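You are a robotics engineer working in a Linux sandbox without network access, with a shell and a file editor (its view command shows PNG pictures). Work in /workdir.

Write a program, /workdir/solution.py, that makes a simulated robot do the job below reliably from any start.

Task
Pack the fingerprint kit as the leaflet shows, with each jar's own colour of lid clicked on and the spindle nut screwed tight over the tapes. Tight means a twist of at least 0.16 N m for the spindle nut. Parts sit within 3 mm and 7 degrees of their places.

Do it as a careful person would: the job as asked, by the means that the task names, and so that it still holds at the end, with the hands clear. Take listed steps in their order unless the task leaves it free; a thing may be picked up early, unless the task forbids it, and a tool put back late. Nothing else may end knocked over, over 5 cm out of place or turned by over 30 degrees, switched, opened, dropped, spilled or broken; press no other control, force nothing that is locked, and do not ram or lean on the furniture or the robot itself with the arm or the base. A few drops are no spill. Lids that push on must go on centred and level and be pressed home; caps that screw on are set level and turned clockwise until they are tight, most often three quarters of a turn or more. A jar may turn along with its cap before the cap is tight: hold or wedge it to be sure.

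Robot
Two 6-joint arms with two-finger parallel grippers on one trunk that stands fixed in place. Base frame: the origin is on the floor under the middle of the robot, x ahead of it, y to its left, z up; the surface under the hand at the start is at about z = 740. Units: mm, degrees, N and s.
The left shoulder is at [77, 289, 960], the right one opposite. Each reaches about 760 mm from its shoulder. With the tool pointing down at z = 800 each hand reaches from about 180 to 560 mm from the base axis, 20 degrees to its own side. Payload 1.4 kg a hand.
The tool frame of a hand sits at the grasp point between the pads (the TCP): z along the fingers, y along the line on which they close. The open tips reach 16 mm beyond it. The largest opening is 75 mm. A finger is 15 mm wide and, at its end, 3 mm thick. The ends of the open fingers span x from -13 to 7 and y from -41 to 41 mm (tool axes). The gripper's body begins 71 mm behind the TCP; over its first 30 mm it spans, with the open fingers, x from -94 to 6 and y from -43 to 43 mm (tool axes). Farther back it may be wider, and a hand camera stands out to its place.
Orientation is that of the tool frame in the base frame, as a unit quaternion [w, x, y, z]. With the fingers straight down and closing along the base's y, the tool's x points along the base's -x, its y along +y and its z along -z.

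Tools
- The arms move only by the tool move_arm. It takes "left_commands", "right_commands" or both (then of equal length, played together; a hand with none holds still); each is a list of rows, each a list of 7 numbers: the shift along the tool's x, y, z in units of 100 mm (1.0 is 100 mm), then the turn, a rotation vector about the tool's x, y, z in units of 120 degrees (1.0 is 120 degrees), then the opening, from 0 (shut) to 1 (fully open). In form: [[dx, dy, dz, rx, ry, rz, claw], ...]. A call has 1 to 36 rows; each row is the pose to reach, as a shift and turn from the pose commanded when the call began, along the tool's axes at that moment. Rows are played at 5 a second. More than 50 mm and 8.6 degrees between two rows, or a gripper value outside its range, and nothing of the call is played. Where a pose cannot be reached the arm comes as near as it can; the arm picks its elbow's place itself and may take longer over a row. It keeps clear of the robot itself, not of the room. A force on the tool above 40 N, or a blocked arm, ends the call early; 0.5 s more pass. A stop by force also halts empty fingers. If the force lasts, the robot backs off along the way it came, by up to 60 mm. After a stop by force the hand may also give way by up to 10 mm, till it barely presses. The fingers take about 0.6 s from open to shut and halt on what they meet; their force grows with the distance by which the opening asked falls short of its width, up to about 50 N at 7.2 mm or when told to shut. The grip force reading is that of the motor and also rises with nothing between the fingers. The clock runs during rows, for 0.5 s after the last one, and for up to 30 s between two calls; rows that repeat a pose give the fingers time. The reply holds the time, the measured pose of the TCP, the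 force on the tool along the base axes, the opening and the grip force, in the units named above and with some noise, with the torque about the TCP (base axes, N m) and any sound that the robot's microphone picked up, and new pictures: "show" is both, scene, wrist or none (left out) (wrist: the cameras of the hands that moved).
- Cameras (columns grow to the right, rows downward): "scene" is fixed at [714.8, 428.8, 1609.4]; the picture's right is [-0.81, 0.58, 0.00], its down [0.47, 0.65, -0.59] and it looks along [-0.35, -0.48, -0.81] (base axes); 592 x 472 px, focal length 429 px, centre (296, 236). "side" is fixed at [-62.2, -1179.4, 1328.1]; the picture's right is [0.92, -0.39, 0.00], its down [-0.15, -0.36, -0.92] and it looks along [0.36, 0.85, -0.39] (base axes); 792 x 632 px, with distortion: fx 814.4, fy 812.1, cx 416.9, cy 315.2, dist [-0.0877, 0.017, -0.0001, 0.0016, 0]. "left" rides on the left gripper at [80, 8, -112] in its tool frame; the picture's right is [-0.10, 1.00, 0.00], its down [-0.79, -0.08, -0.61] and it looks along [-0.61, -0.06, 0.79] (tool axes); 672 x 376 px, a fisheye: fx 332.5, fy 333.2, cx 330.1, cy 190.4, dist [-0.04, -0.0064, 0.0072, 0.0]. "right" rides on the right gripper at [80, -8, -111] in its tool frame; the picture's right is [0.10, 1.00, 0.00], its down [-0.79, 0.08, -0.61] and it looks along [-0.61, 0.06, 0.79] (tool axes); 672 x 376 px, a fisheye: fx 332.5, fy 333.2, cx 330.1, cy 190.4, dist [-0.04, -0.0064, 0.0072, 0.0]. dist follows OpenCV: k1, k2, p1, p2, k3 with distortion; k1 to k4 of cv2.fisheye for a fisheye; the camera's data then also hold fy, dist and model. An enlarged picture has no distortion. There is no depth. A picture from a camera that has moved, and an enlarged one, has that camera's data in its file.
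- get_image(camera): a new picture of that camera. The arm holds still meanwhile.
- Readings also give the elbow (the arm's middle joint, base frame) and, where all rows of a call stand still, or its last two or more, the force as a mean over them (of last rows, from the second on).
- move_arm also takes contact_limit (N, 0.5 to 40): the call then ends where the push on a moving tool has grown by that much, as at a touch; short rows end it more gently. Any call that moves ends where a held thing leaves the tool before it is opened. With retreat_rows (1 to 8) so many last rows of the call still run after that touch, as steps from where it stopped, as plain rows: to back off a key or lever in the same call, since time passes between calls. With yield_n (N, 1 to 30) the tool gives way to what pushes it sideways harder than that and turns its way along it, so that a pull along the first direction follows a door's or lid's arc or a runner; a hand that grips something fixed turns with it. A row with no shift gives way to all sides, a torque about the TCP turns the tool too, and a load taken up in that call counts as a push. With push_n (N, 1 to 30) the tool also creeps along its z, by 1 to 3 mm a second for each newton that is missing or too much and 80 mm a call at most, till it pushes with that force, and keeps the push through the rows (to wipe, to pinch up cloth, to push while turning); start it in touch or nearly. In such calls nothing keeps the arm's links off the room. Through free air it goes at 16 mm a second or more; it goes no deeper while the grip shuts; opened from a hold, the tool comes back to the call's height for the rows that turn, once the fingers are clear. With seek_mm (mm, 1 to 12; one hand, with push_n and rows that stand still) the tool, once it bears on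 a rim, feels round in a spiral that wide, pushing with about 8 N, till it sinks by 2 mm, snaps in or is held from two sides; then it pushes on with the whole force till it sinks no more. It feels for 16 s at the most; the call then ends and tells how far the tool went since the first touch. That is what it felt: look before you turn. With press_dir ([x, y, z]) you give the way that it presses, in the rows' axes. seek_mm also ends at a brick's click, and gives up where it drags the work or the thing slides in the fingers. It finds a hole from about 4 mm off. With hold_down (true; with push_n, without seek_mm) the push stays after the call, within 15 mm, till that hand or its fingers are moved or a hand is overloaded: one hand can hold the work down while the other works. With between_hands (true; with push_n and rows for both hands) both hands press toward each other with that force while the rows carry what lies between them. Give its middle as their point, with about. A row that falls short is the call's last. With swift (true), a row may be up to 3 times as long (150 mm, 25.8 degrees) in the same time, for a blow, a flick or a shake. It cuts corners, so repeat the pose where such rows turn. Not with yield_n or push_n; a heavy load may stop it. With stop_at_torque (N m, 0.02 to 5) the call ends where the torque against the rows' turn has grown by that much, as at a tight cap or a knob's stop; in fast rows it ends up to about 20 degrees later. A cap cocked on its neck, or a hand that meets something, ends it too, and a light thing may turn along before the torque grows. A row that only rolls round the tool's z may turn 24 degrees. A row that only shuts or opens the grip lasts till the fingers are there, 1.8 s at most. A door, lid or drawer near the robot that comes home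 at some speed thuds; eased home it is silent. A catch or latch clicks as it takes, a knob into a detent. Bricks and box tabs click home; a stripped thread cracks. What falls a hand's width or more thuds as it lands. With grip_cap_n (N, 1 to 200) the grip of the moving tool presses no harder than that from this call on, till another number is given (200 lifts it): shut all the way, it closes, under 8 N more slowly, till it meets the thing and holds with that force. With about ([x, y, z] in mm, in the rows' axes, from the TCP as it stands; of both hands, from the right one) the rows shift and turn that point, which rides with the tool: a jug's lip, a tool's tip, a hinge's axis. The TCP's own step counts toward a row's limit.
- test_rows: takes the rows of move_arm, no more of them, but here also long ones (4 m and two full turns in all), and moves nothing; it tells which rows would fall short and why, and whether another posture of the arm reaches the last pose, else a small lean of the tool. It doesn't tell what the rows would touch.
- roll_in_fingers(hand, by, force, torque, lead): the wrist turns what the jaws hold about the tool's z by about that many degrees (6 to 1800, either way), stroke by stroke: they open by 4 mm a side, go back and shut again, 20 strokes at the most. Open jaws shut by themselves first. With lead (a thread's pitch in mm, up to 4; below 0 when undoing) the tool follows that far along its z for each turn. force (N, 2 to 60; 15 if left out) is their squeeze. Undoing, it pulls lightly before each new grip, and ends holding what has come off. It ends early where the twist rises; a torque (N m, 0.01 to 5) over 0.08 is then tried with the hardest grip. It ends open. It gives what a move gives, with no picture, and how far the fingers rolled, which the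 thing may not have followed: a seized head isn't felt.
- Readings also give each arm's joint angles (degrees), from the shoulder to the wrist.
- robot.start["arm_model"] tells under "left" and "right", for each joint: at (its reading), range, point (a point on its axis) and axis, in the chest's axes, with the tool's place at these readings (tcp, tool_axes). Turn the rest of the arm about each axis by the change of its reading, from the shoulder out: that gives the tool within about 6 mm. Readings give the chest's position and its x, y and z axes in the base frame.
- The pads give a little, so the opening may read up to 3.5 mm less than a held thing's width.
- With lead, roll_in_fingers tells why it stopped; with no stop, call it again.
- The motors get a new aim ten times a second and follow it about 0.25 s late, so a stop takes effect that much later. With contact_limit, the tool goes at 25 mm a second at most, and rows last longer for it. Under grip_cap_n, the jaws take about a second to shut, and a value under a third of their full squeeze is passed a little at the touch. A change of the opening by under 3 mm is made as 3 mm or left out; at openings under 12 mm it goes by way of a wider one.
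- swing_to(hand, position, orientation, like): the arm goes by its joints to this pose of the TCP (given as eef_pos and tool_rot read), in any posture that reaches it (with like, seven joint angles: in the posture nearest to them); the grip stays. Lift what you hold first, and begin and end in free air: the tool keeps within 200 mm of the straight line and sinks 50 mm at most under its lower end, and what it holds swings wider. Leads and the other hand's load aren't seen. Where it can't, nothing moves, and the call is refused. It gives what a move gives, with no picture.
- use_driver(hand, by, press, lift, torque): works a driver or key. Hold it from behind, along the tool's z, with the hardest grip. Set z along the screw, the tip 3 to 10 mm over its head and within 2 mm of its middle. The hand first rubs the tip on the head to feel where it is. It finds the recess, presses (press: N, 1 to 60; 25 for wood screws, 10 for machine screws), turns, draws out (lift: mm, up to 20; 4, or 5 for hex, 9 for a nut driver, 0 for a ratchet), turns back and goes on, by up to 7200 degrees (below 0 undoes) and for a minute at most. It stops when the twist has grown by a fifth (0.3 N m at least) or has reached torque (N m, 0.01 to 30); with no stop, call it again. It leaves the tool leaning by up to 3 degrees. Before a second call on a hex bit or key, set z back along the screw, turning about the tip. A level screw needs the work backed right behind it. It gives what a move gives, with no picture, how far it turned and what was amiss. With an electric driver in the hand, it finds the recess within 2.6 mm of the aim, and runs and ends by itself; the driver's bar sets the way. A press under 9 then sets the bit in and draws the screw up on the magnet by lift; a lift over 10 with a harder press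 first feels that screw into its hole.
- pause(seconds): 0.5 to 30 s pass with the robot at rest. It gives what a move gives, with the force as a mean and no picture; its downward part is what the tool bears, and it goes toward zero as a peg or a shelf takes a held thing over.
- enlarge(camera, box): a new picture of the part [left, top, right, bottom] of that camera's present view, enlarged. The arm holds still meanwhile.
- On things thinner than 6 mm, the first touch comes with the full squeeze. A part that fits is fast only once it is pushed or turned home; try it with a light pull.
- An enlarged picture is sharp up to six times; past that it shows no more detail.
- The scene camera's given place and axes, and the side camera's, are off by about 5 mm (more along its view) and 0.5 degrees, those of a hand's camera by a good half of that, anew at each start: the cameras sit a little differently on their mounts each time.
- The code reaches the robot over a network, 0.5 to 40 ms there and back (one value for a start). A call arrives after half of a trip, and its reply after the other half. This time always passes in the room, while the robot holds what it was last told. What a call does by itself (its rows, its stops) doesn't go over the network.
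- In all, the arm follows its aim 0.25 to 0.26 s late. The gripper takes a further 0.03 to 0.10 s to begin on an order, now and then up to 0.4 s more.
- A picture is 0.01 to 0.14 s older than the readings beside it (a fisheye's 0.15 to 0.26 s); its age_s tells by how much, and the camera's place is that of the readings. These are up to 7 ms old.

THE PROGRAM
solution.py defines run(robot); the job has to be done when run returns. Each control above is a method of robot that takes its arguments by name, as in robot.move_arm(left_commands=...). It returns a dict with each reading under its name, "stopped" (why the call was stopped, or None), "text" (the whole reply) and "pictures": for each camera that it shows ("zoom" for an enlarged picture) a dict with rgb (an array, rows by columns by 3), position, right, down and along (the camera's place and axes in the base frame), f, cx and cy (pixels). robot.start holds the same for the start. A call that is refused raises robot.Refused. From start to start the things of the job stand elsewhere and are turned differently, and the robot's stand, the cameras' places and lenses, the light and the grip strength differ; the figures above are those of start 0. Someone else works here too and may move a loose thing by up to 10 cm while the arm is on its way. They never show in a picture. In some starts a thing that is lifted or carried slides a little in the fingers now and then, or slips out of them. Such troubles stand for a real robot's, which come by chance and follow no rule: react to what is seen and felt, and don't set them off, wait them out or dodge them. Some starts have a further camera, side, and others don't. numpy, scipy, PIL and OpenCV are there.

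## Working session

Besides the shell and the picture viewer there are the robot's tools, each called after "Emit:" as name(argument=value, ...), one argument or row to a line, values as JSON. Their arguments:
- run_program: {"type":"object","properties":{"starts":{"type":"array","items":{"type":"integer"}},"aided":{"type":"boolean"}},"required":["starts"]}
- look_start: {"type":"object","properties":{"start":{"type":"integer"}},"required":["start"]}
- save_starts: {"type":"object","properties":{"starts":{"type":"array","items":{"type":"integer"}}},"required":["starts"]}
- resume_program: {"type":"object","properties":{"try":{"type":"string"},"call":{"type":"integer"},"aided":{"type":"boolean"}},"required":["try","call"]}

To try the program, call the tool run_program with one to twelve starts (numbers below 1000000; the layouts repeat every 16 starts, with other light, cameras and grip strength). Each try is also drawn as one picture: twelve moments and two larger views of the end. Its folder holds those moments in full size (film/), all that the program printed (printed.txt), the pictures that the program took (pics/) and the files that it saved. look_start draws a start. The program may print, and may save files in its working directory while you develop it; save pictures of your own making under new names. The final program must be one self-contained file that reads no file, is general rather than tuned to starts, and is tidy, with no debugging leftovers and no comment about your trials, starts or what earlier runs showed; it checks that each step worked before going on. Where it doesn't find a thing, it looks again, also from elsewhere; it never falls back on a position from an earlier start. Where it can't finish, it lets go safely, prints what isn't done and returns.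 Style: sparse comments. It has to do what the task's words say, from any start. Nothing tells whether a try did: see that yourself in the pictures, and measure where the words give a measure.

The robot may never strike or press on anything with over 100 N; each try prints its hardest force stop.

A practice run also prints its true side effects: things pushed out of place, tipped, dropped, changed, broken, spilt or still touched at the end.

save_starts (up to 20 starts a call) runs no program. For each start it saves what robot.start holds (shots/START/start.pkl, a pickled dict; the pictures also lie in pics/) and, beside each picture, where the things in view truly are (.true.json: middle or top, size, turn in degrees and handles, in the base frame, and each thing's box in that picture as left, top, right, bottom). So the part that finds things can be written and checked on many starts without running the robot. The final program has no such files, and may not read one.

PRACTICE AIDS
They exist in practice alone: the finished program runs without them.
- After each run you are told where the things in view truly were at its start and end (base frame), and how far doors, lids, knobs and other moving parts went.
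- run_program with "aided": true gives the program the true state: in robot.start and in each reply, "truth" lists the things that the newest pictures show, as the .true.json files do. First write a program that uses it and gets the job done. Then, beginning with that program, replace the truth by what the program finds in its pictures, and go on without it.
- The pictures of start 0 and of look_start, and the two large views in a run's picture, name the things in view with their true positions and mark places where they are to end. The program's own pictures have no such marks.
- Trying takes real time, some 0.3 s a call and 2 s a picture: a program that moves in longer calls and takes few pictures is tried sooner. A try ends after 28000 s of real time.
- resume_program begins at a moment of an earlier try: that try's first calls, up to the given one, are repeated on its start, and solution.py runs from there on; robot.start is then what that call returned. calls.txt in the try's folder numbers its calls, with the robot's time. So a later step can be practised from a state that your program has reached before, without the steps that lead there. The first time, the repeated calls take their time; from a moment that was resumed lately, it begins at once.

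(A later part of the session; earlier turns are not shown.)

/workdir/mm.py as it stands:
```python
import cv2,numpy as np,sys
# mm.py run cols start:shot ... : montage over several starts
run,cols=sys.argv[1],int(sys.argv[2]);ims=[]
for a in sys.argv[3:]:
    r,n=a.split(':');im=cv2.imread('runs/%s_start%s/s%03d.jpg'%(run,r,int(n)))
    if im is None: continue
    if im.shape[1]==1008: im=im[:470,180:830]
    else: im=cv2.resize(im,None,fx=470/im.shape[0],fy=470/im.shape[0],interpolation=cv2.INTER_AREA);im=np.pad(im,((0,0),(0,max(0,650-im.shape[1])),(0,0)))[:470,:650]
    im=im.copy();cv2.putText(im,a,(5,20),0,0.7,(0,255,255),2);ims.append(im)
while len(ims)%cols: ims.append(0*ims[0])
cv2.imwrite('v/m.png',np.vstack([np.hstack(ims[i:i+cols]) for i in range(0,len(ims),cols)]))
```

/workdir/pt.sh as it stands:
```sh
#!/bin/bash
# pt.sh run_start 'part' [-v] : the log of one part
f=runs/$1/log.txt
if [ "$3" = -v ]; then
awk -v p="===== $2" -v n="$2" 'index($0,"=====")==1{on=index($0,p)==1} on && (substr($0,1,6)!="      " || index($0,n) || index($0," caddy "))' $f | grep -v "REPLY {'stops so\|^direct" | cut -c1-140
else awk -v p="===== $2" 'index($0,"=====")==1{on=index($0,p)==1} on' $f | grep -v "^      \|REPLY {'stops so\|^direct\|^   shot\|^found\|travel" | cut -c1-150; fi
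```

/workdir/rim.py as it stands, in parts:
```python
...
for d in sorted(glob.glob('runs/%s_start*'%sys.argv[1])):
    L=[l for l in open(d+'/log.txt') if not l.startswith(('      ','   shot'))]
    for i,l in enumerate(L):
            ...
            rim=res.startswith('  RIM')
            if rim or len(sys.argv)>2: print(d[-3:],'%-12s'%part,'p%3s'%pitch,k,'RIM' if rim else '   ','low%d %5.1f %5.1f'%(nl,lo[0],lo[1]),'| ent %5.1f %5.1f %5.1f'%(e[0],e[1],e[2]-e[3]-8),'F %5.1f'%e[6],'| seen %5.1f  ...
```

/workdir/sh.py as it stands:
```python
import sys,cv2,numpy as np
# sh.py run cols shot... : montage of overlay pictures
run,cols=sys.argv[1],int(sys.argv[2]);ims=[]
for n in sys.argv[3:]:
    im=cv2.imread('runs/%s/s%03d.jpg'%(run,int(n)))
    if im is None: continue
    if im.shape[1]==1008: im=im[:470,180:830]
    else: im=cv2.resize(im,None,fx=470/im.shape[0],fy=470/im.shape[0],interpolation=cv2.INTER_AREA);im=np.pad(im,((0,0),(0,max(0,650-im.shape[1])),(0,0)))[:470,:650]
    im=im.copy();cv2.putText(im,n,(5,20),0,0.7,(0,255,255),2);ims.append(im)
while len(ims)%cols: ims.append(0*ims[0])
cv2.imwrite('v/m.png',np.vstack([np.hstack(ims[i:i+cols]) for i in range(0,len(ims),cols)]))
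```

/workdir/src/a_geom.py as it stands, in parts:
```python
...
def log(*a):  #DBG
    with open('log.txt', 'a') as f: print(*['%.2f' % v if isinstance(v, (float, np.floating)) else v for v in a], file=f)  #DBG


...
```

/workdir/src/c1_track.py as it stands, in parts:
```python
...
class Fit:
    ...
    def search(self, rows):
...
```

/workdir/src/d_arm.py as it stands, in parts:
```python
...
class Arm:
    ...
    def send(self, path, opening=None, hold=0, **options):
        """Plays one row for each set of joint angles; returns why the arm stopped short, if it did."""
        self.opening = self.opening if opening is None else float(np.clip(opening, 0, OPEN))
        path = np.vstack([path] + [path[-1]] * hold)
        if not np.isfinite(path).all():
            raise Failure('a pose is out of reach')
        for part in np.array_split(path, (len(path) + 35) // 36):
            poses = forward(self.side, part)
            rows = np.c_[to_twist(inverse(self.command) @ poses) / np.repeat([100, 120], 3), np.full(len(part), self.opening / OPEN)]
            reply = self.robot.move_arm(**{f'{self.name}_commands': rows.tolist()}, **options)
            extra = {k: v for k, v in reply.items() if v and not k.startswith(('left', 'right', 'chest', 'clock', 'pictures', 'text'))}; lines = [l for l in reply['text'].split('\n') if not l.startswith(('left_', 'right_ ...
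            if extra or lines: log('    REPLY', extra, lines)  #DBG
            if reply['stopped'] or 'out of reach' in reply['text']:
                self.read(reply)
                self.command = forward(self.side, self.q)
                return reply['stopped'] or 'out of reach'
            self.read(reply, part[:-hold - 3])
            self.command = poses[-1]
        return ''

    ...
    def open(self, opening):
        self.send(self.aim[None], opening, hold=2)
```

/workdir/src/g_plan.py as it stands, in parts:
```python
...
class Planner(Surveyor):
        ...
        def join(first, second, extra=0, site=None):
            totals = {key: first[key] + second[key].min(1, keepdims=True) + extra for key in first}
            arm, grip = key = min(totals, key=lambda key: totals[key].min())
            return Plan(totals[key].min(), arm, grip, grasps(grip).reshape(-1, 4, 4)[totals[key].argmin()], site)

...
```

```bash
cd /workdir && sed -i "s/if not l.startswith(('left_', 'right_', 'chest', 'clock'))\]/if not l.startswith(('left_', 'right_', 'chest', 'clock')) and 'joints allow' not in l]/" src/d_arm.py && sed -i 's/grep -v "^      \\|REPLY/grep -v "joints allow\\|^      \\|REPLY/; s/grep -v "REPLY {.stops so\\|^direct"/grep -v "joints allow\\|REPLY {.stops so\\|^direct"/' pt.sh && sed -i "s/L=\[l for l in open(d+'\/log.txt') if not l.startswith(('      ','   shot'))\]/L=[l for l in open(d+'\/log.txt') if not l.startswith(('      ','   shot','    DOUBT')) and 'joints allow' not in l]/; s/'low%d %5.1f %5.1f'/'h%2d'%e[3],'low%d %5.1f %5.1f'/; s/,'sd %.2f %.2f'%tuple(a\[4:6\])//" rim.py && python3 rim.py 040
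```

```text
120 ink box      p  5 1 RIM h14 low1  -0.3   0.0 | ent  -1.1   1.4  -4.0 F  12.7 | seen  -1.3   1.4  -2.6 lean 0.6 
120 inner brush  p 25 1 RIM h14 low1  -0.6   0.6 | ent -18.5  -3.6  -3.0 F   6.5 | seen   1.8  -0.3  -0.7 lean 7.1 
121 black cards  p -5 1 RIM h14 low1   0.6  -0.6 | ent   1.9   0.4  -3.0 F  14.4 | seen   1.8  -0.1  -2.0 lean 0.8 
121 black cards  p -5 2 RIM h14 low1   0.1   0.3 | ent  -0.5  -0.4  -8.1 F   1.4 | seen   2.7   0.1   1.6 lean 7.5 
121 black cards  p -5 3 RIM h14 low1   0.7  -0.1 | ent  -0.8  -0.2  -9.2 F   0.9 | seen -10.7   0.2  -2.4 lean 18.5 
121 black cards  p -5 4 RIM h14 low2   0.9   0.0 | ent  -1.0  -0.2  -8.0 F   1.1 | seen   2.0  -0.1  -0.2 lean 9.2 
121 black cards  p -5 5 RIM h14 low1  -0.1  -1.1 | ent   0.7  -2.4  -6.3 F   7.8 | seen -17.3   2.2   1.7 lean 23.2 
121 black cards  p -5 6 RIM h14 low1   0.7   0.2 | ent   0.4  -0.3  -9.0 F   1.4 | seen   2.5  -0.1   1.0 lean 7.8 
121 black cards  p -5 7 RIM h14 low1  -0.4   1.0 | ent   2.5   2.1  -2.4 F  17.6 | seen   1.5   0.3  -1.4 lean 0.2 
121 black cards  p -5 8 RIM h14 low1  -0.8   0.6 | ent  -1.1   1.9  -3.6 F  14.9 | seen   2.3   1.3   0.7 lean 9.7 
121 ink box      p -0 1 RIM h14 low1  -0.1  -0.2 | ent   1.9  -1.2  -3.7 F  13.6 | seen   1.0  -1.6  -3.2 lean 0.9 
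121 ink box      p -0 2 RIM h14 low2  -0.4  -0.6 | ent   1.8  -1.7  -4.1 F  14.6 | seen   1.4  -1.2  -2.1 lean 1.4 
121 loupe        p 32 1 RIM h14 low2  -1.4  -0.4 | ent  -0.2   2.2  -7.3 F   2.6 | seen   0.2  -0.6  -7.4 lean 5.7 
121 inner brush  p 25 1 RIM h14 low1  -0.2   0.1 | ent   6.6  15.9  -2.9 F   7.3 | seen  -1.3  -2.0  -0.5 lean 6.8 
122 spindle nut  p -0 1 RIM h 4 low1  -0.3  -0.3 | ent   1.2   1.4  -2.2 F  16.1 | seen   1.3   0.9   0.1 lean 0.1 
122 spindle nut  p -0 2 RIM h 4 low1  -0.7  -0.4 | ent   1.8   1.4  -2.2 F  15.6 | seen   1.4   0.6   0.2 lean 0.5 
122 torch        p 15 1 RIM h14 low1  -0.7   0.8 | ent  -4.2   3.3  -3.5 F  11.6 | seen   1.4  -1.9  -1.0 lean 5.4 
122 loupe        p 10 1 RIM h14 low1   0.5  -0.5 | ent  -0.4  -0.2  -7.5 F   1.2 | seen  -0.6   0.2  -7.4 lean 0.2 
122 loupe        p 10 2 RIM h14 low1   0.5   0.1 | ent   0.3   0.4  -8.4 F   0.3 | seen   0.5   0.2  -8.3 lean 0.3 
123 black jar    p  5 2 RIM h-1 low0   0.9   0.3 | ent  -0.3   0.2  -6.4 F   7.9 | seen  -4.5   4.2  -1.2 lean 2.5 
123 black jar    p  5 3 RIM h14 low1   0.3   0.1 | ent  -0.5   0.8  -0.1 F  21.3 | seen  -0.3   0.1   3.5 lean 0.1 ns
123 ink box      p 37 1 RIM h14 low3  -0.7  -1.0 | ent   0.9   1.4  -4.1 F   7.7 | seen   2.1   0.8  -1.2 lean 0.9 
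123 ink box      p 37 2 RIM h14 low1   0.1   0.0 | ent   3.2   2.1  -3.8 F   7.3 | seen   3.7   0.5  -1.3 lean 1.2 ns
123 ink box      p 37 3 RIM h14 low1   0.4  -0.3 | ent   2.9  -1.5  -4.9 F   5.7 | seen   3.3  -1.8  -3.8 lean 0.6 
123 ink box      p 37 4 RIM h14 low2  -1.0  -0.4 | ent   3.7   0.9  -6.6 F   1.7 | seen   4.1   0.7  -6.4 lean 0.5 
123 ink box      p 37 5 RIM h14 low1   0.0  -0.4 | ent   1.3   1.6  -4.3 F   6.7 | seen   2.0   0.9  -2.6 lean 0.8 
123 ink box      p 37 6 RIM h14 low1   0.2   1.3 | ent   0.8   2.8  -5.8 F   5.8 | seen   0.9   0.8  -2.5 lean 1.1 
123 ink box      p 37 7 RIM h14 low1  -0.3  -0.7 | ent   4.8   1.1  -3.9 F   6.6 | seen   4.9   0.3  -2.5 lean 1.5 
123 spindle nut  p-20 1 RIM h 4 low1   0.7   0.4 | ent   5.4   2.2  -0.6 F   9.0 | seen   6.7   1.7   0.7 lean 1.6 
123 inner brush  p -5 1 RIM h14 low1  -0.9  -0.3 | ent  -3.1   6.3  -2.6 F   5.1 | seen   0.3   2.2  -0.6 lean 2.2 
124 black cards  p -0 1 RIM h14 low1  -0.4  -0.0 | ent  -0.5   0.5  -7.9 F   1.6 | seen   1.4   0.4  -1.2 lean 4.8 
124 black cards  p -0 2 RIM h14 low1  -0.1  -0.6 | ent  -0.3   0.3  -6.7 F   3.1 | seen  -1.1   0.7   1.2 lean 4.5 
124 black cards  p -0 3 RIM h14 low1  -0.1   0.1 | ent  -0.6   0.9  -8.2 F   2.0 | seen   0.9   0.5  -2.4 lean 6.0 
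124 black cards  p -0 4 RIM h14 low1   0.1   0.5 | ent  -1.1  -0.7  -7.8 F   2.2 | seen   1.1  -0.2  -1.9 lean 5.8 
124 black cards  p -0 5 RIM h14 low1   0.2  -0.8 | ent   0.6  -0.5  -7.6 F   3.2 | seen   1.0  -0.4  -1.3 lean 0.7 
124 black cards  p -0 6 RIM h14 low1   0.2   0.6 | ent   4.4  -0.8  -3.3 F  13.1 | seen   3.8  -0.4   1.4 lean 6.2 
124 black cards  p -0 7 RIM h14 low2   0.3   0.5 | ent   0.7   0.6  -8.0 F   1.6 | seen   1.1   0.6  -1.2 lean 0.6 
124 black cards  p -0 8 RIM h14 low1  -0.2   0.3 | ent  -0.2   1.3  -3.4 F  14.1 | seen  -1.5   2.4   0.9 lean 0.5 
124 spindle nut  p 10 1 RIM h 4 low1  -1.1   0.9 | ent  -1.0  -1.6  -2.0 F  11.7 | seen  -0.9  -2.0   0.2 lean 0.3 
124 outer brush  p 35 1 RIM h14 low1  -0.9   0.1 | ent   5.5   8.2  -2.1 F   5.0 | seen   0.9  -2.0  -0.3 lean 3.6 
124 outer brush  p 35 2 RIM h14 low1  -1.0  -0.3 | ent   4.6   8.7  -1.7 F   4.1 | seen   0.7  -2.1  -0.1 lean 3.2 
125 black lid    p 52 1 RIM h 2 low1   0.0   0.2 | ent  -0.6   3.3  -2.7 F   9.9 | seen  -0.6   3.0  -1.8 lean 6.6 
125 white cards  p 25 2 RIM h-1 low0   0.6   0.3 | ent  -0.1  -0.3  -8.0 F   4.0 | seen  -2.8   0.2  -8.3 lean 0.8 
125 white cards  p 25 4 RIM h-1 low0  -1.2  -0.5 | ent  -0.5  -0.2  -7.5 F   1.5 | seen  -3.2   0.3  -7.6 lean 2.5 
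125 white cards  p 25 5 RIM h14 low1  -0.4   0.1 | ent  -2.4   0.4  -2.6 F   6.6 | seen  -2.3   1.5  -1.3 lean 0.5 
125 loupe        p 37 1 RIM h14 low3  -1.0   0.7 | ent  -0.3   3.0  -6.9 F   0.4 | seen   0.3  -0.1  -6.5 lean 6.8 
126 torch        p 30 1 RIM h14 low1  -1.4  -0.2 | ent  -3.5   6.6  -2.4 F   8.7 | seen   0.8  -3.0  -0.9 lean 6.6 
127 outer brush  p -0 1 RIM h14 low1  -1.1  -0.0 | ent   1.1  -4.3  -4.9 F   8.2 | seen  -0.6  -2.8   0.1 lean 0.7 
```

```bash
cd /workdir && ./pt.sh 040_start124 'black cards' -v | grep -v "^    lower\| caddy ok\|travel" | head -50 | cut -c1-130
```

```text
===== black cards 63.38
plan black cards 1.67 right Grip(width=56, tips=44, heading=0) pitch -0.00 heading -92.07 site None q [-25.11  53.29  66.2   59.15
      right black cards ok share 0.86 n 51 of 59 sur 1.78 [-0.78  0.37 -0.09 -0.07  0.06 -0.13]
   shot 89 t 365.10
      right black cards ok share 0.78 n 46 of 59 sur 1.64 [-0.17 -0.34  0.46 -0.16  0.01 -0.06]
   shot 90 t 366.90
  off [-0.72  0.85  0.18  0.21 -0.33 -0.35]
  gripped 55.70
      right black cards ok share 0.98 n 53 of 56 sur 2.87 [-1.09 -0.82  1.54 -1.    0.95 -0.15]
   shot 91 t 372.90
  in hand [-0.8  -0.82  5.84 -1.    0.59 -0.15] 55.70
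  bring 1 1.04 89.94 [ 18.45  39.04  92.9   45.37  90.54 -71.99]
      right black cards ok share 0.98 n 53 of 54 sur 1.27 [-0.1   0.02  0.07  0.11  0.29 -0.2 ]
   shot 92 t 383.90
  align [-0.92 -1.44 47.86] 0.41 +- [0.1  0.09 0.21 0.2  0.13 0.18] force [-7.5 -1.8  0.1]
      right black cards ok share 1.00 n 54 of 54 sur 0.60 [ 0.11 -0.01  0.06 -0.01 -0.14  0.04]
   shot 93 t 385.90
  align [-0.16 -1.36 34.74] 0.43 +- [0.1  0.09 0.19 0.17 0.12 0.15] force [-4.1 -1.5  0. ]
  entered [-0.46  0.52 14.09] 14 force [-0.2  0.   1.6]
      right black cards ok share 0.79 n 27 of 34 sur 2.57 [ 0.19 -0.   -0.31  0.02  0.17 -0.07]
    DOUBT black cards right share 0.79 0.96 merit 20.40 37.91 [ 1.77 -0.05  6.72 -0.09 -5.22  0.18]
   shot 94 t 389.60
  align [ 1.42  0.36 20.75] 4.82 +- [0.15 0.12 0.3  0.39 0.22 0.35] force [-0.2  0.   1.6]
  RIM
      right black cards ok share 0.58 n 29 of 49 sur 4.62 [ 0.98 -0.02 -0.78 -0.04 -1.26  0.1 ]
    DOUBT black cards right share 0.58 0.73 merit 2.52 17.14 [  0.27  -0.16 -11.21  -0.35  -1.44   0.16]
   shot 95 t 391.90
  align [-0.02 -0.63 33.09] 1.74 +- [0.18 0.16 0.32 0.34 0.23 0.33] force [ 0.2  0.  -3.6]
      right black cards ok share 0.70 n 39 of 56 sur 1.87 [ 0.4  -0.2  -0.11 -0.34 -0.5   0.25]
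   shot 96 t 393.90
  align [ 0.8  -1.25 33.11] 1.06 +- [0.16 0.13 0.23 0.28 0.21 0.29] force [ 5.4  1.9 -2.4]
  entered [-0.34  0.31 15.32] 14 force [ 0.  -0.8  3.1]
      right black cards ok share 0.70 n 26 of 37 sur 1.28 [-0.   -0.06 -0.08 -0.16  0.22  0.15]
    DOUBT black cards right share 0.70 0.92 merit 18.32 34.89 [-1.47  0.16  7.82  0.29  4.76 -0.14]
   shot 97 t 397.80
  align [-1.13  0.73 23.22] 4.49 +- [0.12 0.11 0.26 0.34 0.18 0.32] force [ 0.  -0.8  3.1]
  RIM
      right black cards ok share 0.62 n 32 of 51 sur 1.85 [ 0.13  0.02 -0.49  0.13 -0.38 -0.13]
    DOUBT black cards right share 0.62 0.96 merit 13.27 27.51 [-1.21  0.19 -2.99  0.47  2.63 -0.37]
   shot 98 t 400.00
  align [-2.36 -0.99 42.16] 3.11 +- [0.11 0.1  0.25 0.26 0.16 0.23] force [-3.  -0.9 -0.7]
      right black cards ok share 1.00 n 54 of 54 sur 0.86 [ 0.08  0.05  0.13  0.14 -0.11 -0.09]
   shot 99 t 402.20
  align [-1.11  0.51 36.1 ] 0.20 +- [0.1  0.09 0.21 0.2  0.12 0.17] force [-5.9 -1.9 -0.7]
  entered [-0.64  0.9  13.76] 14 force [-0.2  0.3  2. ]
      right black cards ok share 0.64 n 21 of 33 sur 0.59 [ 0.17  0.01  0.05  0.   -0.11 -0.  ]
    DOUBT black cards right share 0.64 0.90 merit 15.65 34.37 [ 1.96 -0.18  5.91 -0.61 -6.05  0.71]
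   shot 100 t 405.90
  align [ 0.95  0.52 19.57] 5.99 +- [0.16 0.13 0.32 0.43 0.22 0.35] force [-0.2  0.3  2. ]
  RIM
```

```bash
cd /workdir && python3 sh.py 040_start124 2 93 94 95 97
```

```text
(no output)
```

View /workdir/v/m.png

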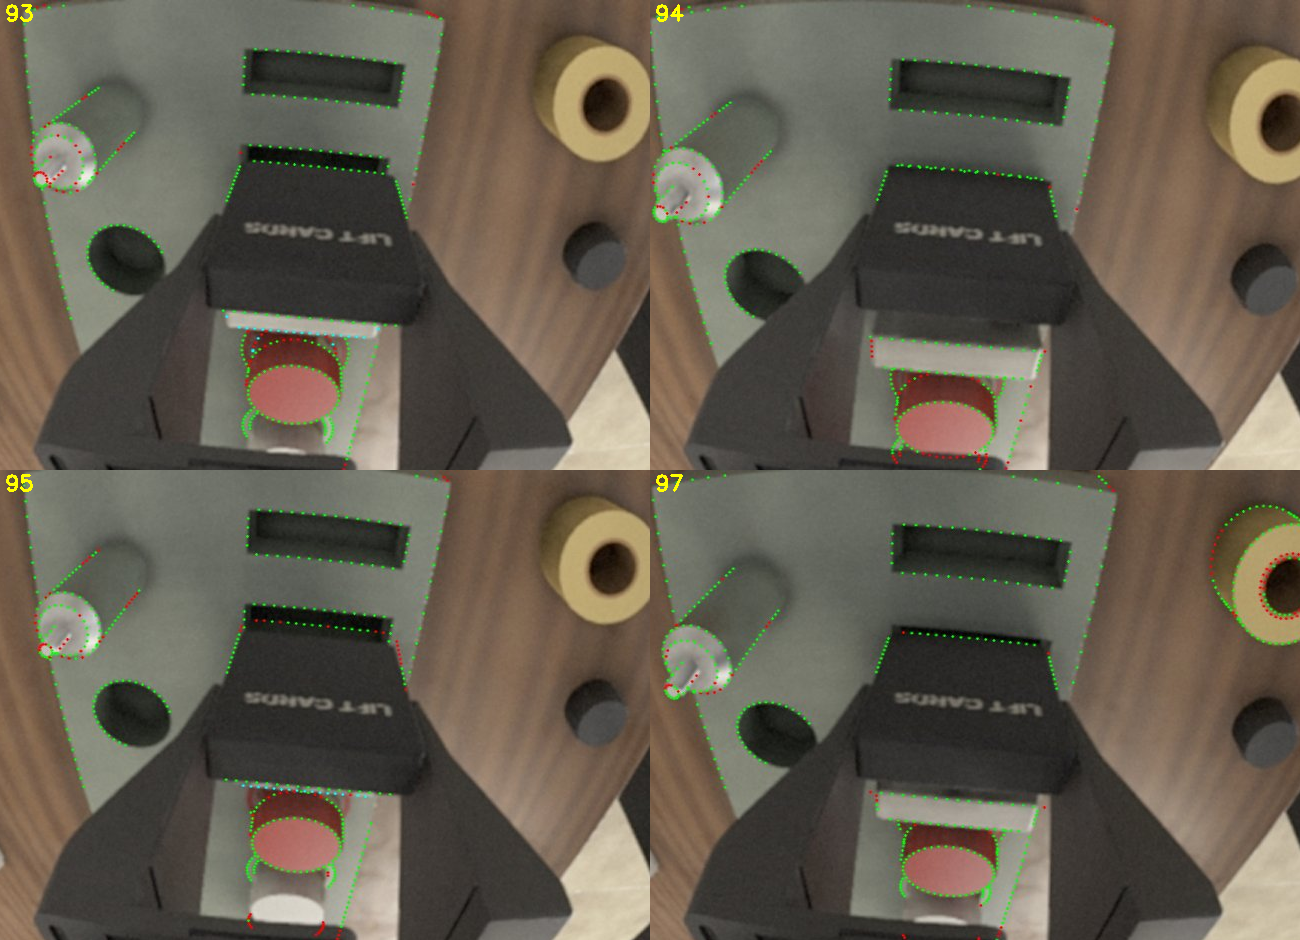

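```bash
cd /workdir && cat > ent.py <<'P'
import sys,re,glob,numpy as np
num=lambda s:[float(x) for x in re.findall(r'-?\d+\.?\d*',s)]
rows=[];free=[];looks=0
for d in sorted(glob.glob('runs/%s_start*'%sys.argv[1])):
    L=[l for l in open(d+'/log.txt') if not l.startswith(('      ','   shot')) and 'joints allow' not in l]
    for i,l in enumerate(L):
        if l.startswith('====='): part=' '.join(l.split()[1:-1]);k=0
        if l.startswith('  gripped'): k=0;held=True
        if l.startswith('plan'): held=False
        if l.startswith('  align') and k==0: looks+=1
        if l.startswith('    DOUBT '+locals().get('part','?')) and k==0 and held: free.append(d[-3:]+' '+l[10:].strip())
        if l.startswith('    lower'): lo=num(l)[:3]
        if l.startswith('  entered'):
            k+=1;e=num(l)
            res=next(x for x in L[i+1:] if x.startswith(('  RIM','  entered','  seated','  press','  first','FAIL')))
            if k==1: rows.append((part,res.startswith('  RIM'),np.hypot(e[0],e[1]),e[2]-e[3],e[6],d[-3:]))
for g in ('jar','lid','cards|ink','tape','nut','torch','loupe','brush','wand'):
    r=[x for x in rows if re.search(g,x[0])]
    print(g,'IN ',' '.join('%.1f/%.1f'%x[2:4] for x in sorted(r,key=lambda x:-np.hypot(x[2]/2,x[3])) if not x[1])[:100],'| RIM',' '.join('%.1f/%.1f'%x[2:4] for x in r if x[1]))
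print(looks);print('\n'.join(free))
P
python3 ent.py 040
```

```text
jar IN  0.1/0.9 0.7/0.8 1.0/-0.7 1.3/0.3 1.3/-0.4 1.2/0.3 0.7/-0.6 0.3/0.6 0.7/-0.4 0.6/-0.4 0.2/-0.5 0.8/-0 | RIM 
lid IN  0.1/1.0 0.8/0.8 1.0/-0.6 1.0/-0.6 1.1/0.6 0.7/0.5 0.9/-0.3 1.1/-0.0 1.1/-0.1 0.9/0.3 0.3/-0.5 0.3/0. | RIM 3.4/5.3
cards|ink IN  1.1/-1.3 0.8/1.2 0.9/-1.2 0.4/-1.2 0.2/-1.2 1.9/0.4 0.4/-0.9 1.0/0.8 0.1/0.8 0.1/-0.8 1.3/-0.2 0.9/- | RIM 1.7/4.0 1.9/5.0 2.2/4.3 1.6/3.9 0.7/0.1
tape IN  0.3/-0.9 0.8/-0.8 0.7/0.7 0.4/0.7 0.7/-0.6 0.7/-0.5 0.4/0.6 0.5/0.6 0.9/0.2 0.9/-0.1 0.5/0.3 0.6/-0. | RIM 
nut IN  0.2/2.2 0.2/1.7 0.3/1.5 | RIM 1.9/5.8 5.8/7.4 1.9/6.0
torch IN  1.4/-1.6 0.6/1.0 0.5/0.9 0.7/-0.7 1.2/-0.3 0.7/0.0 0.3/0.1 | RIM 5.3/4.5 7.4/5.6
loupe IN  3.3/0.9 0.6/-1.7 0.5/-0.9 0.5/0.3 0.5/-0.1 | RIM 2.2/0.7 0.4/0.5 3.0/1.1
brush IN  0.3/1.8 0.6/-1.5 0.4/1.3 0.7/1.2 0.8/-1.1 0.8/0.9 0.5/0.8 0.5/-0.8 0.6/0.6 0.9/-0.4 0.3/-0.3 | RIM 18.9/5.0 17.2/5.1 7.0/5.4 9.9/5.9 4.4/3.1
wand IN  0.6/-1.1 0.0/0.9 0.5/0.7 1.3/0.3 0.8/-0.4 0.5/0.4 0.0/0.3 0.5/0.2 | RIM 
270
120 black jar left share 0.58 0.79 merit 12.98 15.18 [ 0.92  0.58 -0.08  1.32 -1.96 -0.  ]
120 white cards right share 0.58 0.86 merit 10.03 21.22 [-1.58  0.23 -3.56  0.08  1.66 -0.81]
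120 spindle nut right share 0.72 0.82 merit 19.18 20.67 [-0.18  0.36 -1.18  0.08  0.03  0.  ]
120 inner brush left share 0.34 0.59 merit -0.85 9.35 [ 6.22 -0.83  0.1  -0.35 -3.    0.01]
121 white cards right share 0.60 1.00 merit 9.00 30.14 [ 2.63  0.03 -5.73  0.12 -3.18  0.23]
121 wand left share 0.54 0.84 merit 6.05 20.11 [ -2.68   1.09 -12.56   0.63   1.31  -0.  ]
122 spindle nut right share 0.73 0.86 merit 19.98 22.46 [ 0.26  0.15  0.18 -0.64  0.02  0.  ]
122 spindle nut right share 0.70 0.77 merit 18.09 18.17 [ 0.07  0.01 -0.53  1.3   0.01 -0.01]
122 outer brush scene share 0.72 0.76 merit 16.31 17.86 [-2.24  0.08 -2.7   0.19  0.59 -0.  ]
122 inner brush left share 0.36 0.82 merit -0.92 19.54 [ 0.39 -4.87  0.87 -2.19 -0.31  0.  ]
122 inner brush scene share 0.76 0.80 merit 19.16 19.61 [-2.17  1.07 -1.19  0.11  0.23 -0.  ]
123 black jar right share 0.50 0.51 merit 4.54 5.06 [ 0.67  2.39  1.43  0.52 -0.25 -0.  ]
123 lower tape scene share 0.85 0.86 merit 18.55 23.17 [ 1.12  0.07  0.52  0.29  0.   -0.  ]
123 spindle nut left share 0.71 0.72 merit 14.82 15.95 [-0.25  0.22 -2.   -0.08 -0.5  -0.  ]
123 loupe scene share 0.30 0.91 merit -7.26 26.82 [-0.98 -0.17 -1.65  0.27  0.19  0.01]
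123 loupe right share 0.31 0.91 merit -19.83 27.60 [-0.44  1.75 -0.35 -0.01 -0.21 -0.01]
123 loupe scene share 0.58 0.94 merit 7.96 28.24 [ 0.49 -2.02  0.86  0.16  0.42  0.02]
123 wand left share 0.62 0.65 merit 12.12 12.66 [-0.1   0.5  -0.08  0.26  0.09  0.  ]
124 loupe right share 0.90 0.89 merit 18.60 22.83 [ 2.8  -2.04  2.15 -0.69 -0.55 -0.  ]
124 outer brush scene share 0.87 0.87 merit 17.34 23.35 [-2.66  1.31 -0.96  0.54  1.46 -0.01]
124 wand left share 0.79 0.86 merit 20.48 22.48 [-2.43  0.16  0.12 -0.09  1.04 -0.  ]
125 black cards right share 0.67 0.83 merit 16.97 20.73 [-1.94 -0.36  1.16 -0.65  3.68  1.07]
126 black lid left share 0.67 0.74 merit 17.53 17.56 [-0.74  0.08  0.81 -0.61  0.29  0.  ]
126 black cards right share 1.00 1.00 merit 24.14 28.04 [-0.01  0.68  2.98  0.84 -0.79  0.09]
```

```bash
cd /workdir && ./pt.sh 040_start122 'loupe' -v | grep -v "^    lower\| caddy ok\|travel" | head -36 | cut -c1-120
```

```text
===== loupe 91.05
plan loupe 2.16 right Grip(width=35, tips=29, heading=None) pitch 10.00 heading 12.00 site None q [ 12.47  28.25 116.22 
      right loupe ok share 0.76 n 105 of 138 sur 3.15 [ 0.46 -0.69  0.55 -0.06 -0.02  0.09]
    DOUBT loupe right share 0.76 0.78 merit 17.08 18.63 [ 0.72 -0.63  0.13 -0.02 -0.01  0.01]
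   shot 163 t 828.00
      right loupe ok share 0.84 n 116 of 138 sur 1.43 [-0.36 -0.05  0.03  0.01  0.03 -0.02]
   shot 164 t 829.90
  off [ 0.17  1.07 -0.13 -0.16  0.11 -0.15]
  gripped 36.10
      right loupe ok share 0.90 n 113 of 126 sur 0.72 [-0.22 -0.07  0.46 -0.12 -0.04 -0.  ]
   shot 165 t 835.50
  in hand [-0.53 -0.13  1.11 -0.12 -0.04  0.  ] 36.10
  bring 1 0.95 13.08 [47.9  54.5  65.01 52.79 96.23 36.14]
    DOUBT caddy right share 0.84 0.86 merit 9.54 18.20 [-1.21  0.7   0.31 -0.03  0.13 -0.68]
      right loupe ok share 0.87 n 110 of 126 sur 0.35 [ 0.02 -0.01  0.03  0.02 -0.1  -0.  ]
   shot 166 t 841.10
  align [ 0.96 -0.22 50.01] 0.53 +- [0.14 0.09 0.17 0.12 0.16 0.71] force [-0.4  0.1  2.3]
      right loupe ok share 0.88 n 110 of 125 sur 0.25 [-0.01 -0.   -0.01  0.02  0.02  0.  ]
   shot 167 t 843.20
  align [ 0.74  0.77 33.45] 0.40 +- [0.14 0.08 0.15 0.11 0.16 0.71] force [-6.5 -6.7 -0.3]
  entered [-0.41 -0.17 14.51] 14 force [-0.5 -2.   1.2]
      right caddy NO share 0.80 n 51 of 59 sur 2.08 [ 0.3  -0.21 -0.14 -0.05 -0.07 -0.06]
      right loupe ok share 0.90 n 92 of 101 sur 0.65 [-0.17 -0.03  0.01 -0.05  0.17  0.  ]
   shot 168 t 847.00
  align [-0.57  0.19 14.57] 0.23 +- [0.21 0.1  0.15 0.11 0.2  0.71] force [-0.5 -2.   1.2]
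      scene caddy NO share 0.49 n 63 of 132 sur 1.38 [ 0.01 -0.03  0.01  0.    0.01  0.  ]
      scene loupe NO share 0.60 n 9 of 15 sur 1.35 [-0.26 -0.08  0.18 -0.05  0.15 -0.01]
    DOUBT loupe scene share 0.60 0.71 merit 8.08 14.13 [-0.44 -0.16  6.49  0.11 -0.55 -0.  ]
   shot 169 t 847.00
      side caddy NO share 0.32 n 12 of 40 sur 2.87 [-0.04 -0.04 -0.12  0.01  0.01 -0.01]
   shot 170 t 847.00
  watched [-0.18  0.27 21.  ] 0.35
  RIM
      right loupe NO share 0.39 n 48 of 122 sur 2.36 [-0.16  0.09 -0.44  0.19 -0.68 -0.  ]
    DOUBT loupe right share 0.39 0.90 merit 0.71 24.89 [ 0.54  0.26 -6.34  0.03  0.36  0.  ]
   shot 171 t 850.00
```

```bash
cd /workdir && ./pt.sh 040_start126 'black cards' -v | grep -B12 -m1 FAILURE | cut -c1-130;  ./pt.sh 040_start127 'torch' -v | grep -B9 -m1 FAILURE | cut -c1-130; ./pt.sh 040_start121 'outer brush' | cut -c1-150 | head -30; grep -h "^found\|^lost" runs/040_start121/log.txt | tail -3;  ./pt.sh 040_start123 'black cards' | cut -c1-150 | head -12
```

```text
   shot 94 t 395.90
  align [-0.49  0.68 14.39] 0.35 +- [0.19 0.09 0.21 0.15 0.26 0.15] force [-1.1  0.   1.4]
  entered [ 0.02 -0.04 -0.6 ] -1 force [-0.3 -0.4  2.1]
      right caddy ok share 0.88 n 203 of 231 sur 2.02 [ 0.22  0.37  0.03  0.06 -0.02 -0.01]
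      right black cards ok share 0.81 n 21 of 26 sur 1.19 [-0.2   0.07 -0.11 -0.02  0.14  0.04]
   shot 95 t 398.20
  align [-0.37 -0.36 -0.75] 0.17 +- [0.28 0.11 0.23 0.16 0.36 0.15] force [-0.3 -0.4  2.1]
      right caddy ok share 0.85 n 247 of 292 sur 1.56 [-0.34 -0.01  0.38  0.04  0.02  0.09]
      right black cards ok share 0.62 n 33 of 53 sur 0.79 [ 0.06 -0.03  0.9  -0.04  0.26 -0.43]
    DOUBT black cards right share 0.62 0.84 merit 14.82 20.23 [ 1.44  0.49 -3.51  0.37 -1.5   0.32]
   shot 96 t 402.10
  seated True False [ 1.06  0.12 -4.26] 1.71 caddy [407.21 -62.83 774.13]
FAILURE black cards it does not sit right
      right caddy ok share 0.91 n 221 of 240 sur 1.53 [ 0.26 -0.06  0.16 -0.03 -0.02 -0.04]
      right torch ok share 0.82 n 66 of 80 sur 0.78 [ 0.14 -0.1  -0.05 -0.05 -0.06 -0.01]
   shot 609 t 2105.30
  align [-0.44  0.66 -0.2 ] 0.64 +- [0.36 0.1  0.18 0.08 0.22 0.71] force [-7.8 -5.4  0.5]
      right caddy ok share 0.90 n 239 of 251 sur 3.16 [-0.33 -0.08  1.2   0.03  0.09 -0.01]
      right torch ok share 0.76 n 71 of 94 sur 0.89 [ 0.34  0.34  0.12  0.48 -0.3   0.  ]
    DOUBT torch right share 0.76 0.91 merit 21.37 23.00 [ 3.21  0.76 -0.32  0.79 -2.13 -0.02]
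   shot 610 t 2110.10
  seated True False [-1.86  3.64 -0.5 ] 2.50 caddy [386.46 -55.39 773.92]
FAILURE torch it does not sit right
===== outer brush 106.57
plan outer brush 3.27 left Grip(width=24, tips=112, heading=None) pitch 25.00 heading 12.01 site None q [-3.6  45.28 65.78 46.9  91.06  8.61]
  colour 0.09 share 0.20 131
FAILURE outer brush it is not where it was seen
plan outer brush 3.59 left Grip(width=24, tips=112, heading=None) pitch -15.00 heading 120.00 site None q [-11.98  48.78  63.31  63.49  74.44 109.  ]
  colour 0.11 share 0.68 123
    lower [-0.39 -0.18  2.4 ] dq [-0.16  0.92  3.09 -3.29 -0.79  0.  ] err [-0.01  0.38 -0.12 -0.09 -0.26  0.  ]
  colour 0.25 share 0.51 127
    lower [-0.04 -0.65  0.91] dq [-0.06  1.16  5.72 -6.54  0.    0.  ] err [ 0.03  0.3  -0.43  0.41  0.07 -0.03]
  off [ 0.77  0.41 -0.73  0.26 -0.09 -0.04]
  gripped 23.00
  in hand [ 0.36  2.8   1.67  1.14 -0.32 -0.11] 23.00
  bring 1 0.64 -89.98 [ 37.31  42.57  73.76  74.23 100.56 -51.08]
FAILURE outer brush the way there is blocked
  bring 1 0.88 42.02 [15.38 41.73 75.69 73.38 74.8  56.91]
  align [-0.62  0.77 48.75] 0.25 +- [0.12 0.19 0.42 0.11 0.08 0.71] force [-4.   0.6 -0.3]
    lower [ 0.45  0.32 -0.26] dq [ 0.15  0.03  3.06 -3.2   0.    0.  ] err [ 0.   -0.03  0.04  0.25 -0.05  0.03]
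  align [-0.1   1.07 34.51] 0.16 +- [0.12 0.19 0.37 0.11 0.07 0.71] force [ 3.  -0.6  2. ]
    lower [ 0.03 -0.36 -1.58] dq [ 0.06  0.29  1.73 -1.88  0.    0.  ] err [-0.02  0.09 -0.54  0.6   0.04  0.02]
  entered [ 0.05  0.26 13.71] 14 force [-0.7  0.6  0.9]
  align [ 0.01  1.39 14.29] 0.41 +- [0.16 0.31 0.36 0.16 0.09 0.71] force [-0.7  0.6  0.9]
  entered [ 2.26 -2.77  0.67] -1 force [ 1.9 -0.3  5.6]
    DOUBT outer brush left share 0.64 0.78 merit 14.41 17.86 [-2.72  4.12 -0.48  1.67  1.13 -0.01]
  align [-1.12  0.07  0.59] 1.35 +- [0.18 0.34 0.57 0.2  0.11 0.87] force [ 1.9 -0.3  5.6]
  seated True False [-0.97  0.39 -1.07] 0.34 caddy [355.67 -17.65 773.96]
found black cards 0.73 [ 553.   -388.17] 90.50
found white cards 0.68 [ 553.  -340.5] 89.00
found outer brush 0.74 [563.19 319.26] 0.00
===== black cards 69.49
plan black cards 7.81 right Grip(width=56, tips=44, heading=0) pitch 30.00 heading -91.52 site None q [ -3.73  33.91 100.55  42.8  119.38  85.92]
    lower [ 0.37 -0.72 -0.73] dq [-0.37  1.52  2.84 -4.8   0.    0.  ] err [ 0.03 -0.11 -0.1   0.25 -0.08 -0.39]
    lower [ 0.71 -0.74  0.39] dq [ 0.12  2.78  3.11 -6.05  0.    0.  ] err [-0.02 -0.14  0.3  -0.19  0.02 -0.05]
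  off [-0.85  0.74  0.01  0.07  0.1   0.75]
  gripped 55.70
  in hand [ 0.   -0.39  0.31 -0.25  0.73  0.89] 55.70
FAILURE black cards its place is out of reach
FAILURE black cards its place is out of reach
  bring 1 4.72 88.03 [ -18.11   39.45   91.86   56.11   61.16 -110.12]
plan black cards 9.90 right Grip(width=56, tips=44, heading=0) pitch 30.00 heading 89.12 site None q [ -18.36   39.92   90.79   57.98   60.96 -111.65]
    lower [-0.04  0.56  0.4 ] dq [-0.29  0.86  3.68 -5.38  0.    0.  ] err [ 0.02 -0.12  0.21 -0.16  0.15  0.16]
```

```bash
cd /workdir
./pt.sh 040_start121 'outer brush' -v | grep -m12 "outer brush\|shot\|travel\|caddy" | cut -c1-130;  ./pt.sh 040_start121 'outer brush' -v | grep "travel" | cut -c1-130; grep "^found.*\(brush\|wand\)" runs/040_start121/log.txt
```

```text
===== outer brush 106.57
plan outer brush 3.27 left Grip(width=24, tips=112, heading=None) pitch 25.00 heading 12.01 site None q [-3.6  45.28 65.78 46.9  9
  travel right [ 201.44 -408.16 1050.09] via 869.12 800.00 room 1.14
  travel left [565.01 326.87 926.84] via 926.84 800.00 room 1.94
      left outer brush NO share 0.20 n 27 of 131 sur 1.19 [ 0.27 -0.79  0.42  0.04 -0.09 -0.04]
   shot 190 t 938.90
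FAILURE outer brush it is not where it was seen
      scene caddy ok share 0.84 n 244 of 290 sur 0.17 [ 0.02 -0.01  0.02  0.   -0.   -0.  ]
   shot 191 t 944.50
      scene caddy ok share 0.84 n 244 of 290 sur 0.17 [ 0.02 -0.01  0.02  0.   -0.   -0.  ]
   shot 192 t 944.50
      side caddy ok share 0.79 n 252 of 318 sur 0.20 [ 0.01 -0.   -0.    0.    0.    0.  ]
  travel right [ 201.44 -408.16 1050.09] via 869.12 800.00 room 1.14
  travel left [565.01 326.87 926.84] via 926.84 800.00 room 1.94
  travel left [563.02 320.99 925.56] via 925.56 800.00 room 2.11
  travel left [397.73 120.35 925.89] via 1101.47 360.00 room -inf
  travel left [399.42 123.48 925.88] via 925.88 440.00 room 1.10
found outer brush 0.63 [562. 319.] 0.00
found inner brush 0.57 [577. 216.] 0.00
found wand 0.63 [570.5 266.5] 0.00
found outer brush 0.74 [563.19 319.26] 0.00
```

```bash
cd /workdir && python3 mm.py 040 2 121:190 123:97 && grep -n "outer brush ok" runs/040_start121/log.txt | head -12 | cut -c1-130
```

```text
159:      scene outer brush ok share 0.66 n 98 of 150 sur 3.20 [ 4.52  6.36  0.21 -1.18  1.54 -0.03]
181:      side outer brush ok share 0.66 n 101 of 153 sur 1.00 [-0.56 -0.21 -0.05 -0.19  0.4   0.01]
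197:      scene outer brush ok share 0.55 n 82 of 151 sur 2.35 [-0.12  0.29  0.05  0.07 -0.1   0.  ]
226:      side outer brush ok share 0.47 n 72 of 153 sur 2.04 [-0.03  0.25 -0.13  0.13 -0.08  0.  ]
2029:      scene outer brush ok share 0.66 n 99 of 150 sur 0.51 [ 1.56  0.2   0.01  0.08 -0.04 -0.01]
2051:      side outer brush ok share 0.67 n 101 of 151 sur 0.42 [-0.09 -0.18  0.01 -0.16  0.07  0.  ]
2070:      scene outer brush ok share 0.81 n 122 of 150 sur 2.09 [-0.07  0.24  0.08  0.36 -0.15  0.  ]
2105:      side outer brush ok share 0.81 n 122 of 151 sur 1.80 [ 0.05  0.4  -0.18  0.16 -0.07  0.  ]
2135:      left outer brush ok share 0.68 n 85 of 123 sur 2.11 [-0.42 -1.65  0.57 -0.5   0.17 -0.04]
2143:      left outer brush ok share 0.51 n 66 of 127 sur 1.31 [-0.05 -0.22  0.09 -0.15  0.06  0.01]
2155:      left outer brush ok share 0.72 n 106 of 153 sur 1.58 [ 0.68  2.22  0.08  1.1  -0.34 -0.  ]
2171:      left outer brush ok share 0.80 n 119 of 148 sur 1.02 [ 0.01 -0.25 -0.09 -0.17 -0.02  0.  ]
```

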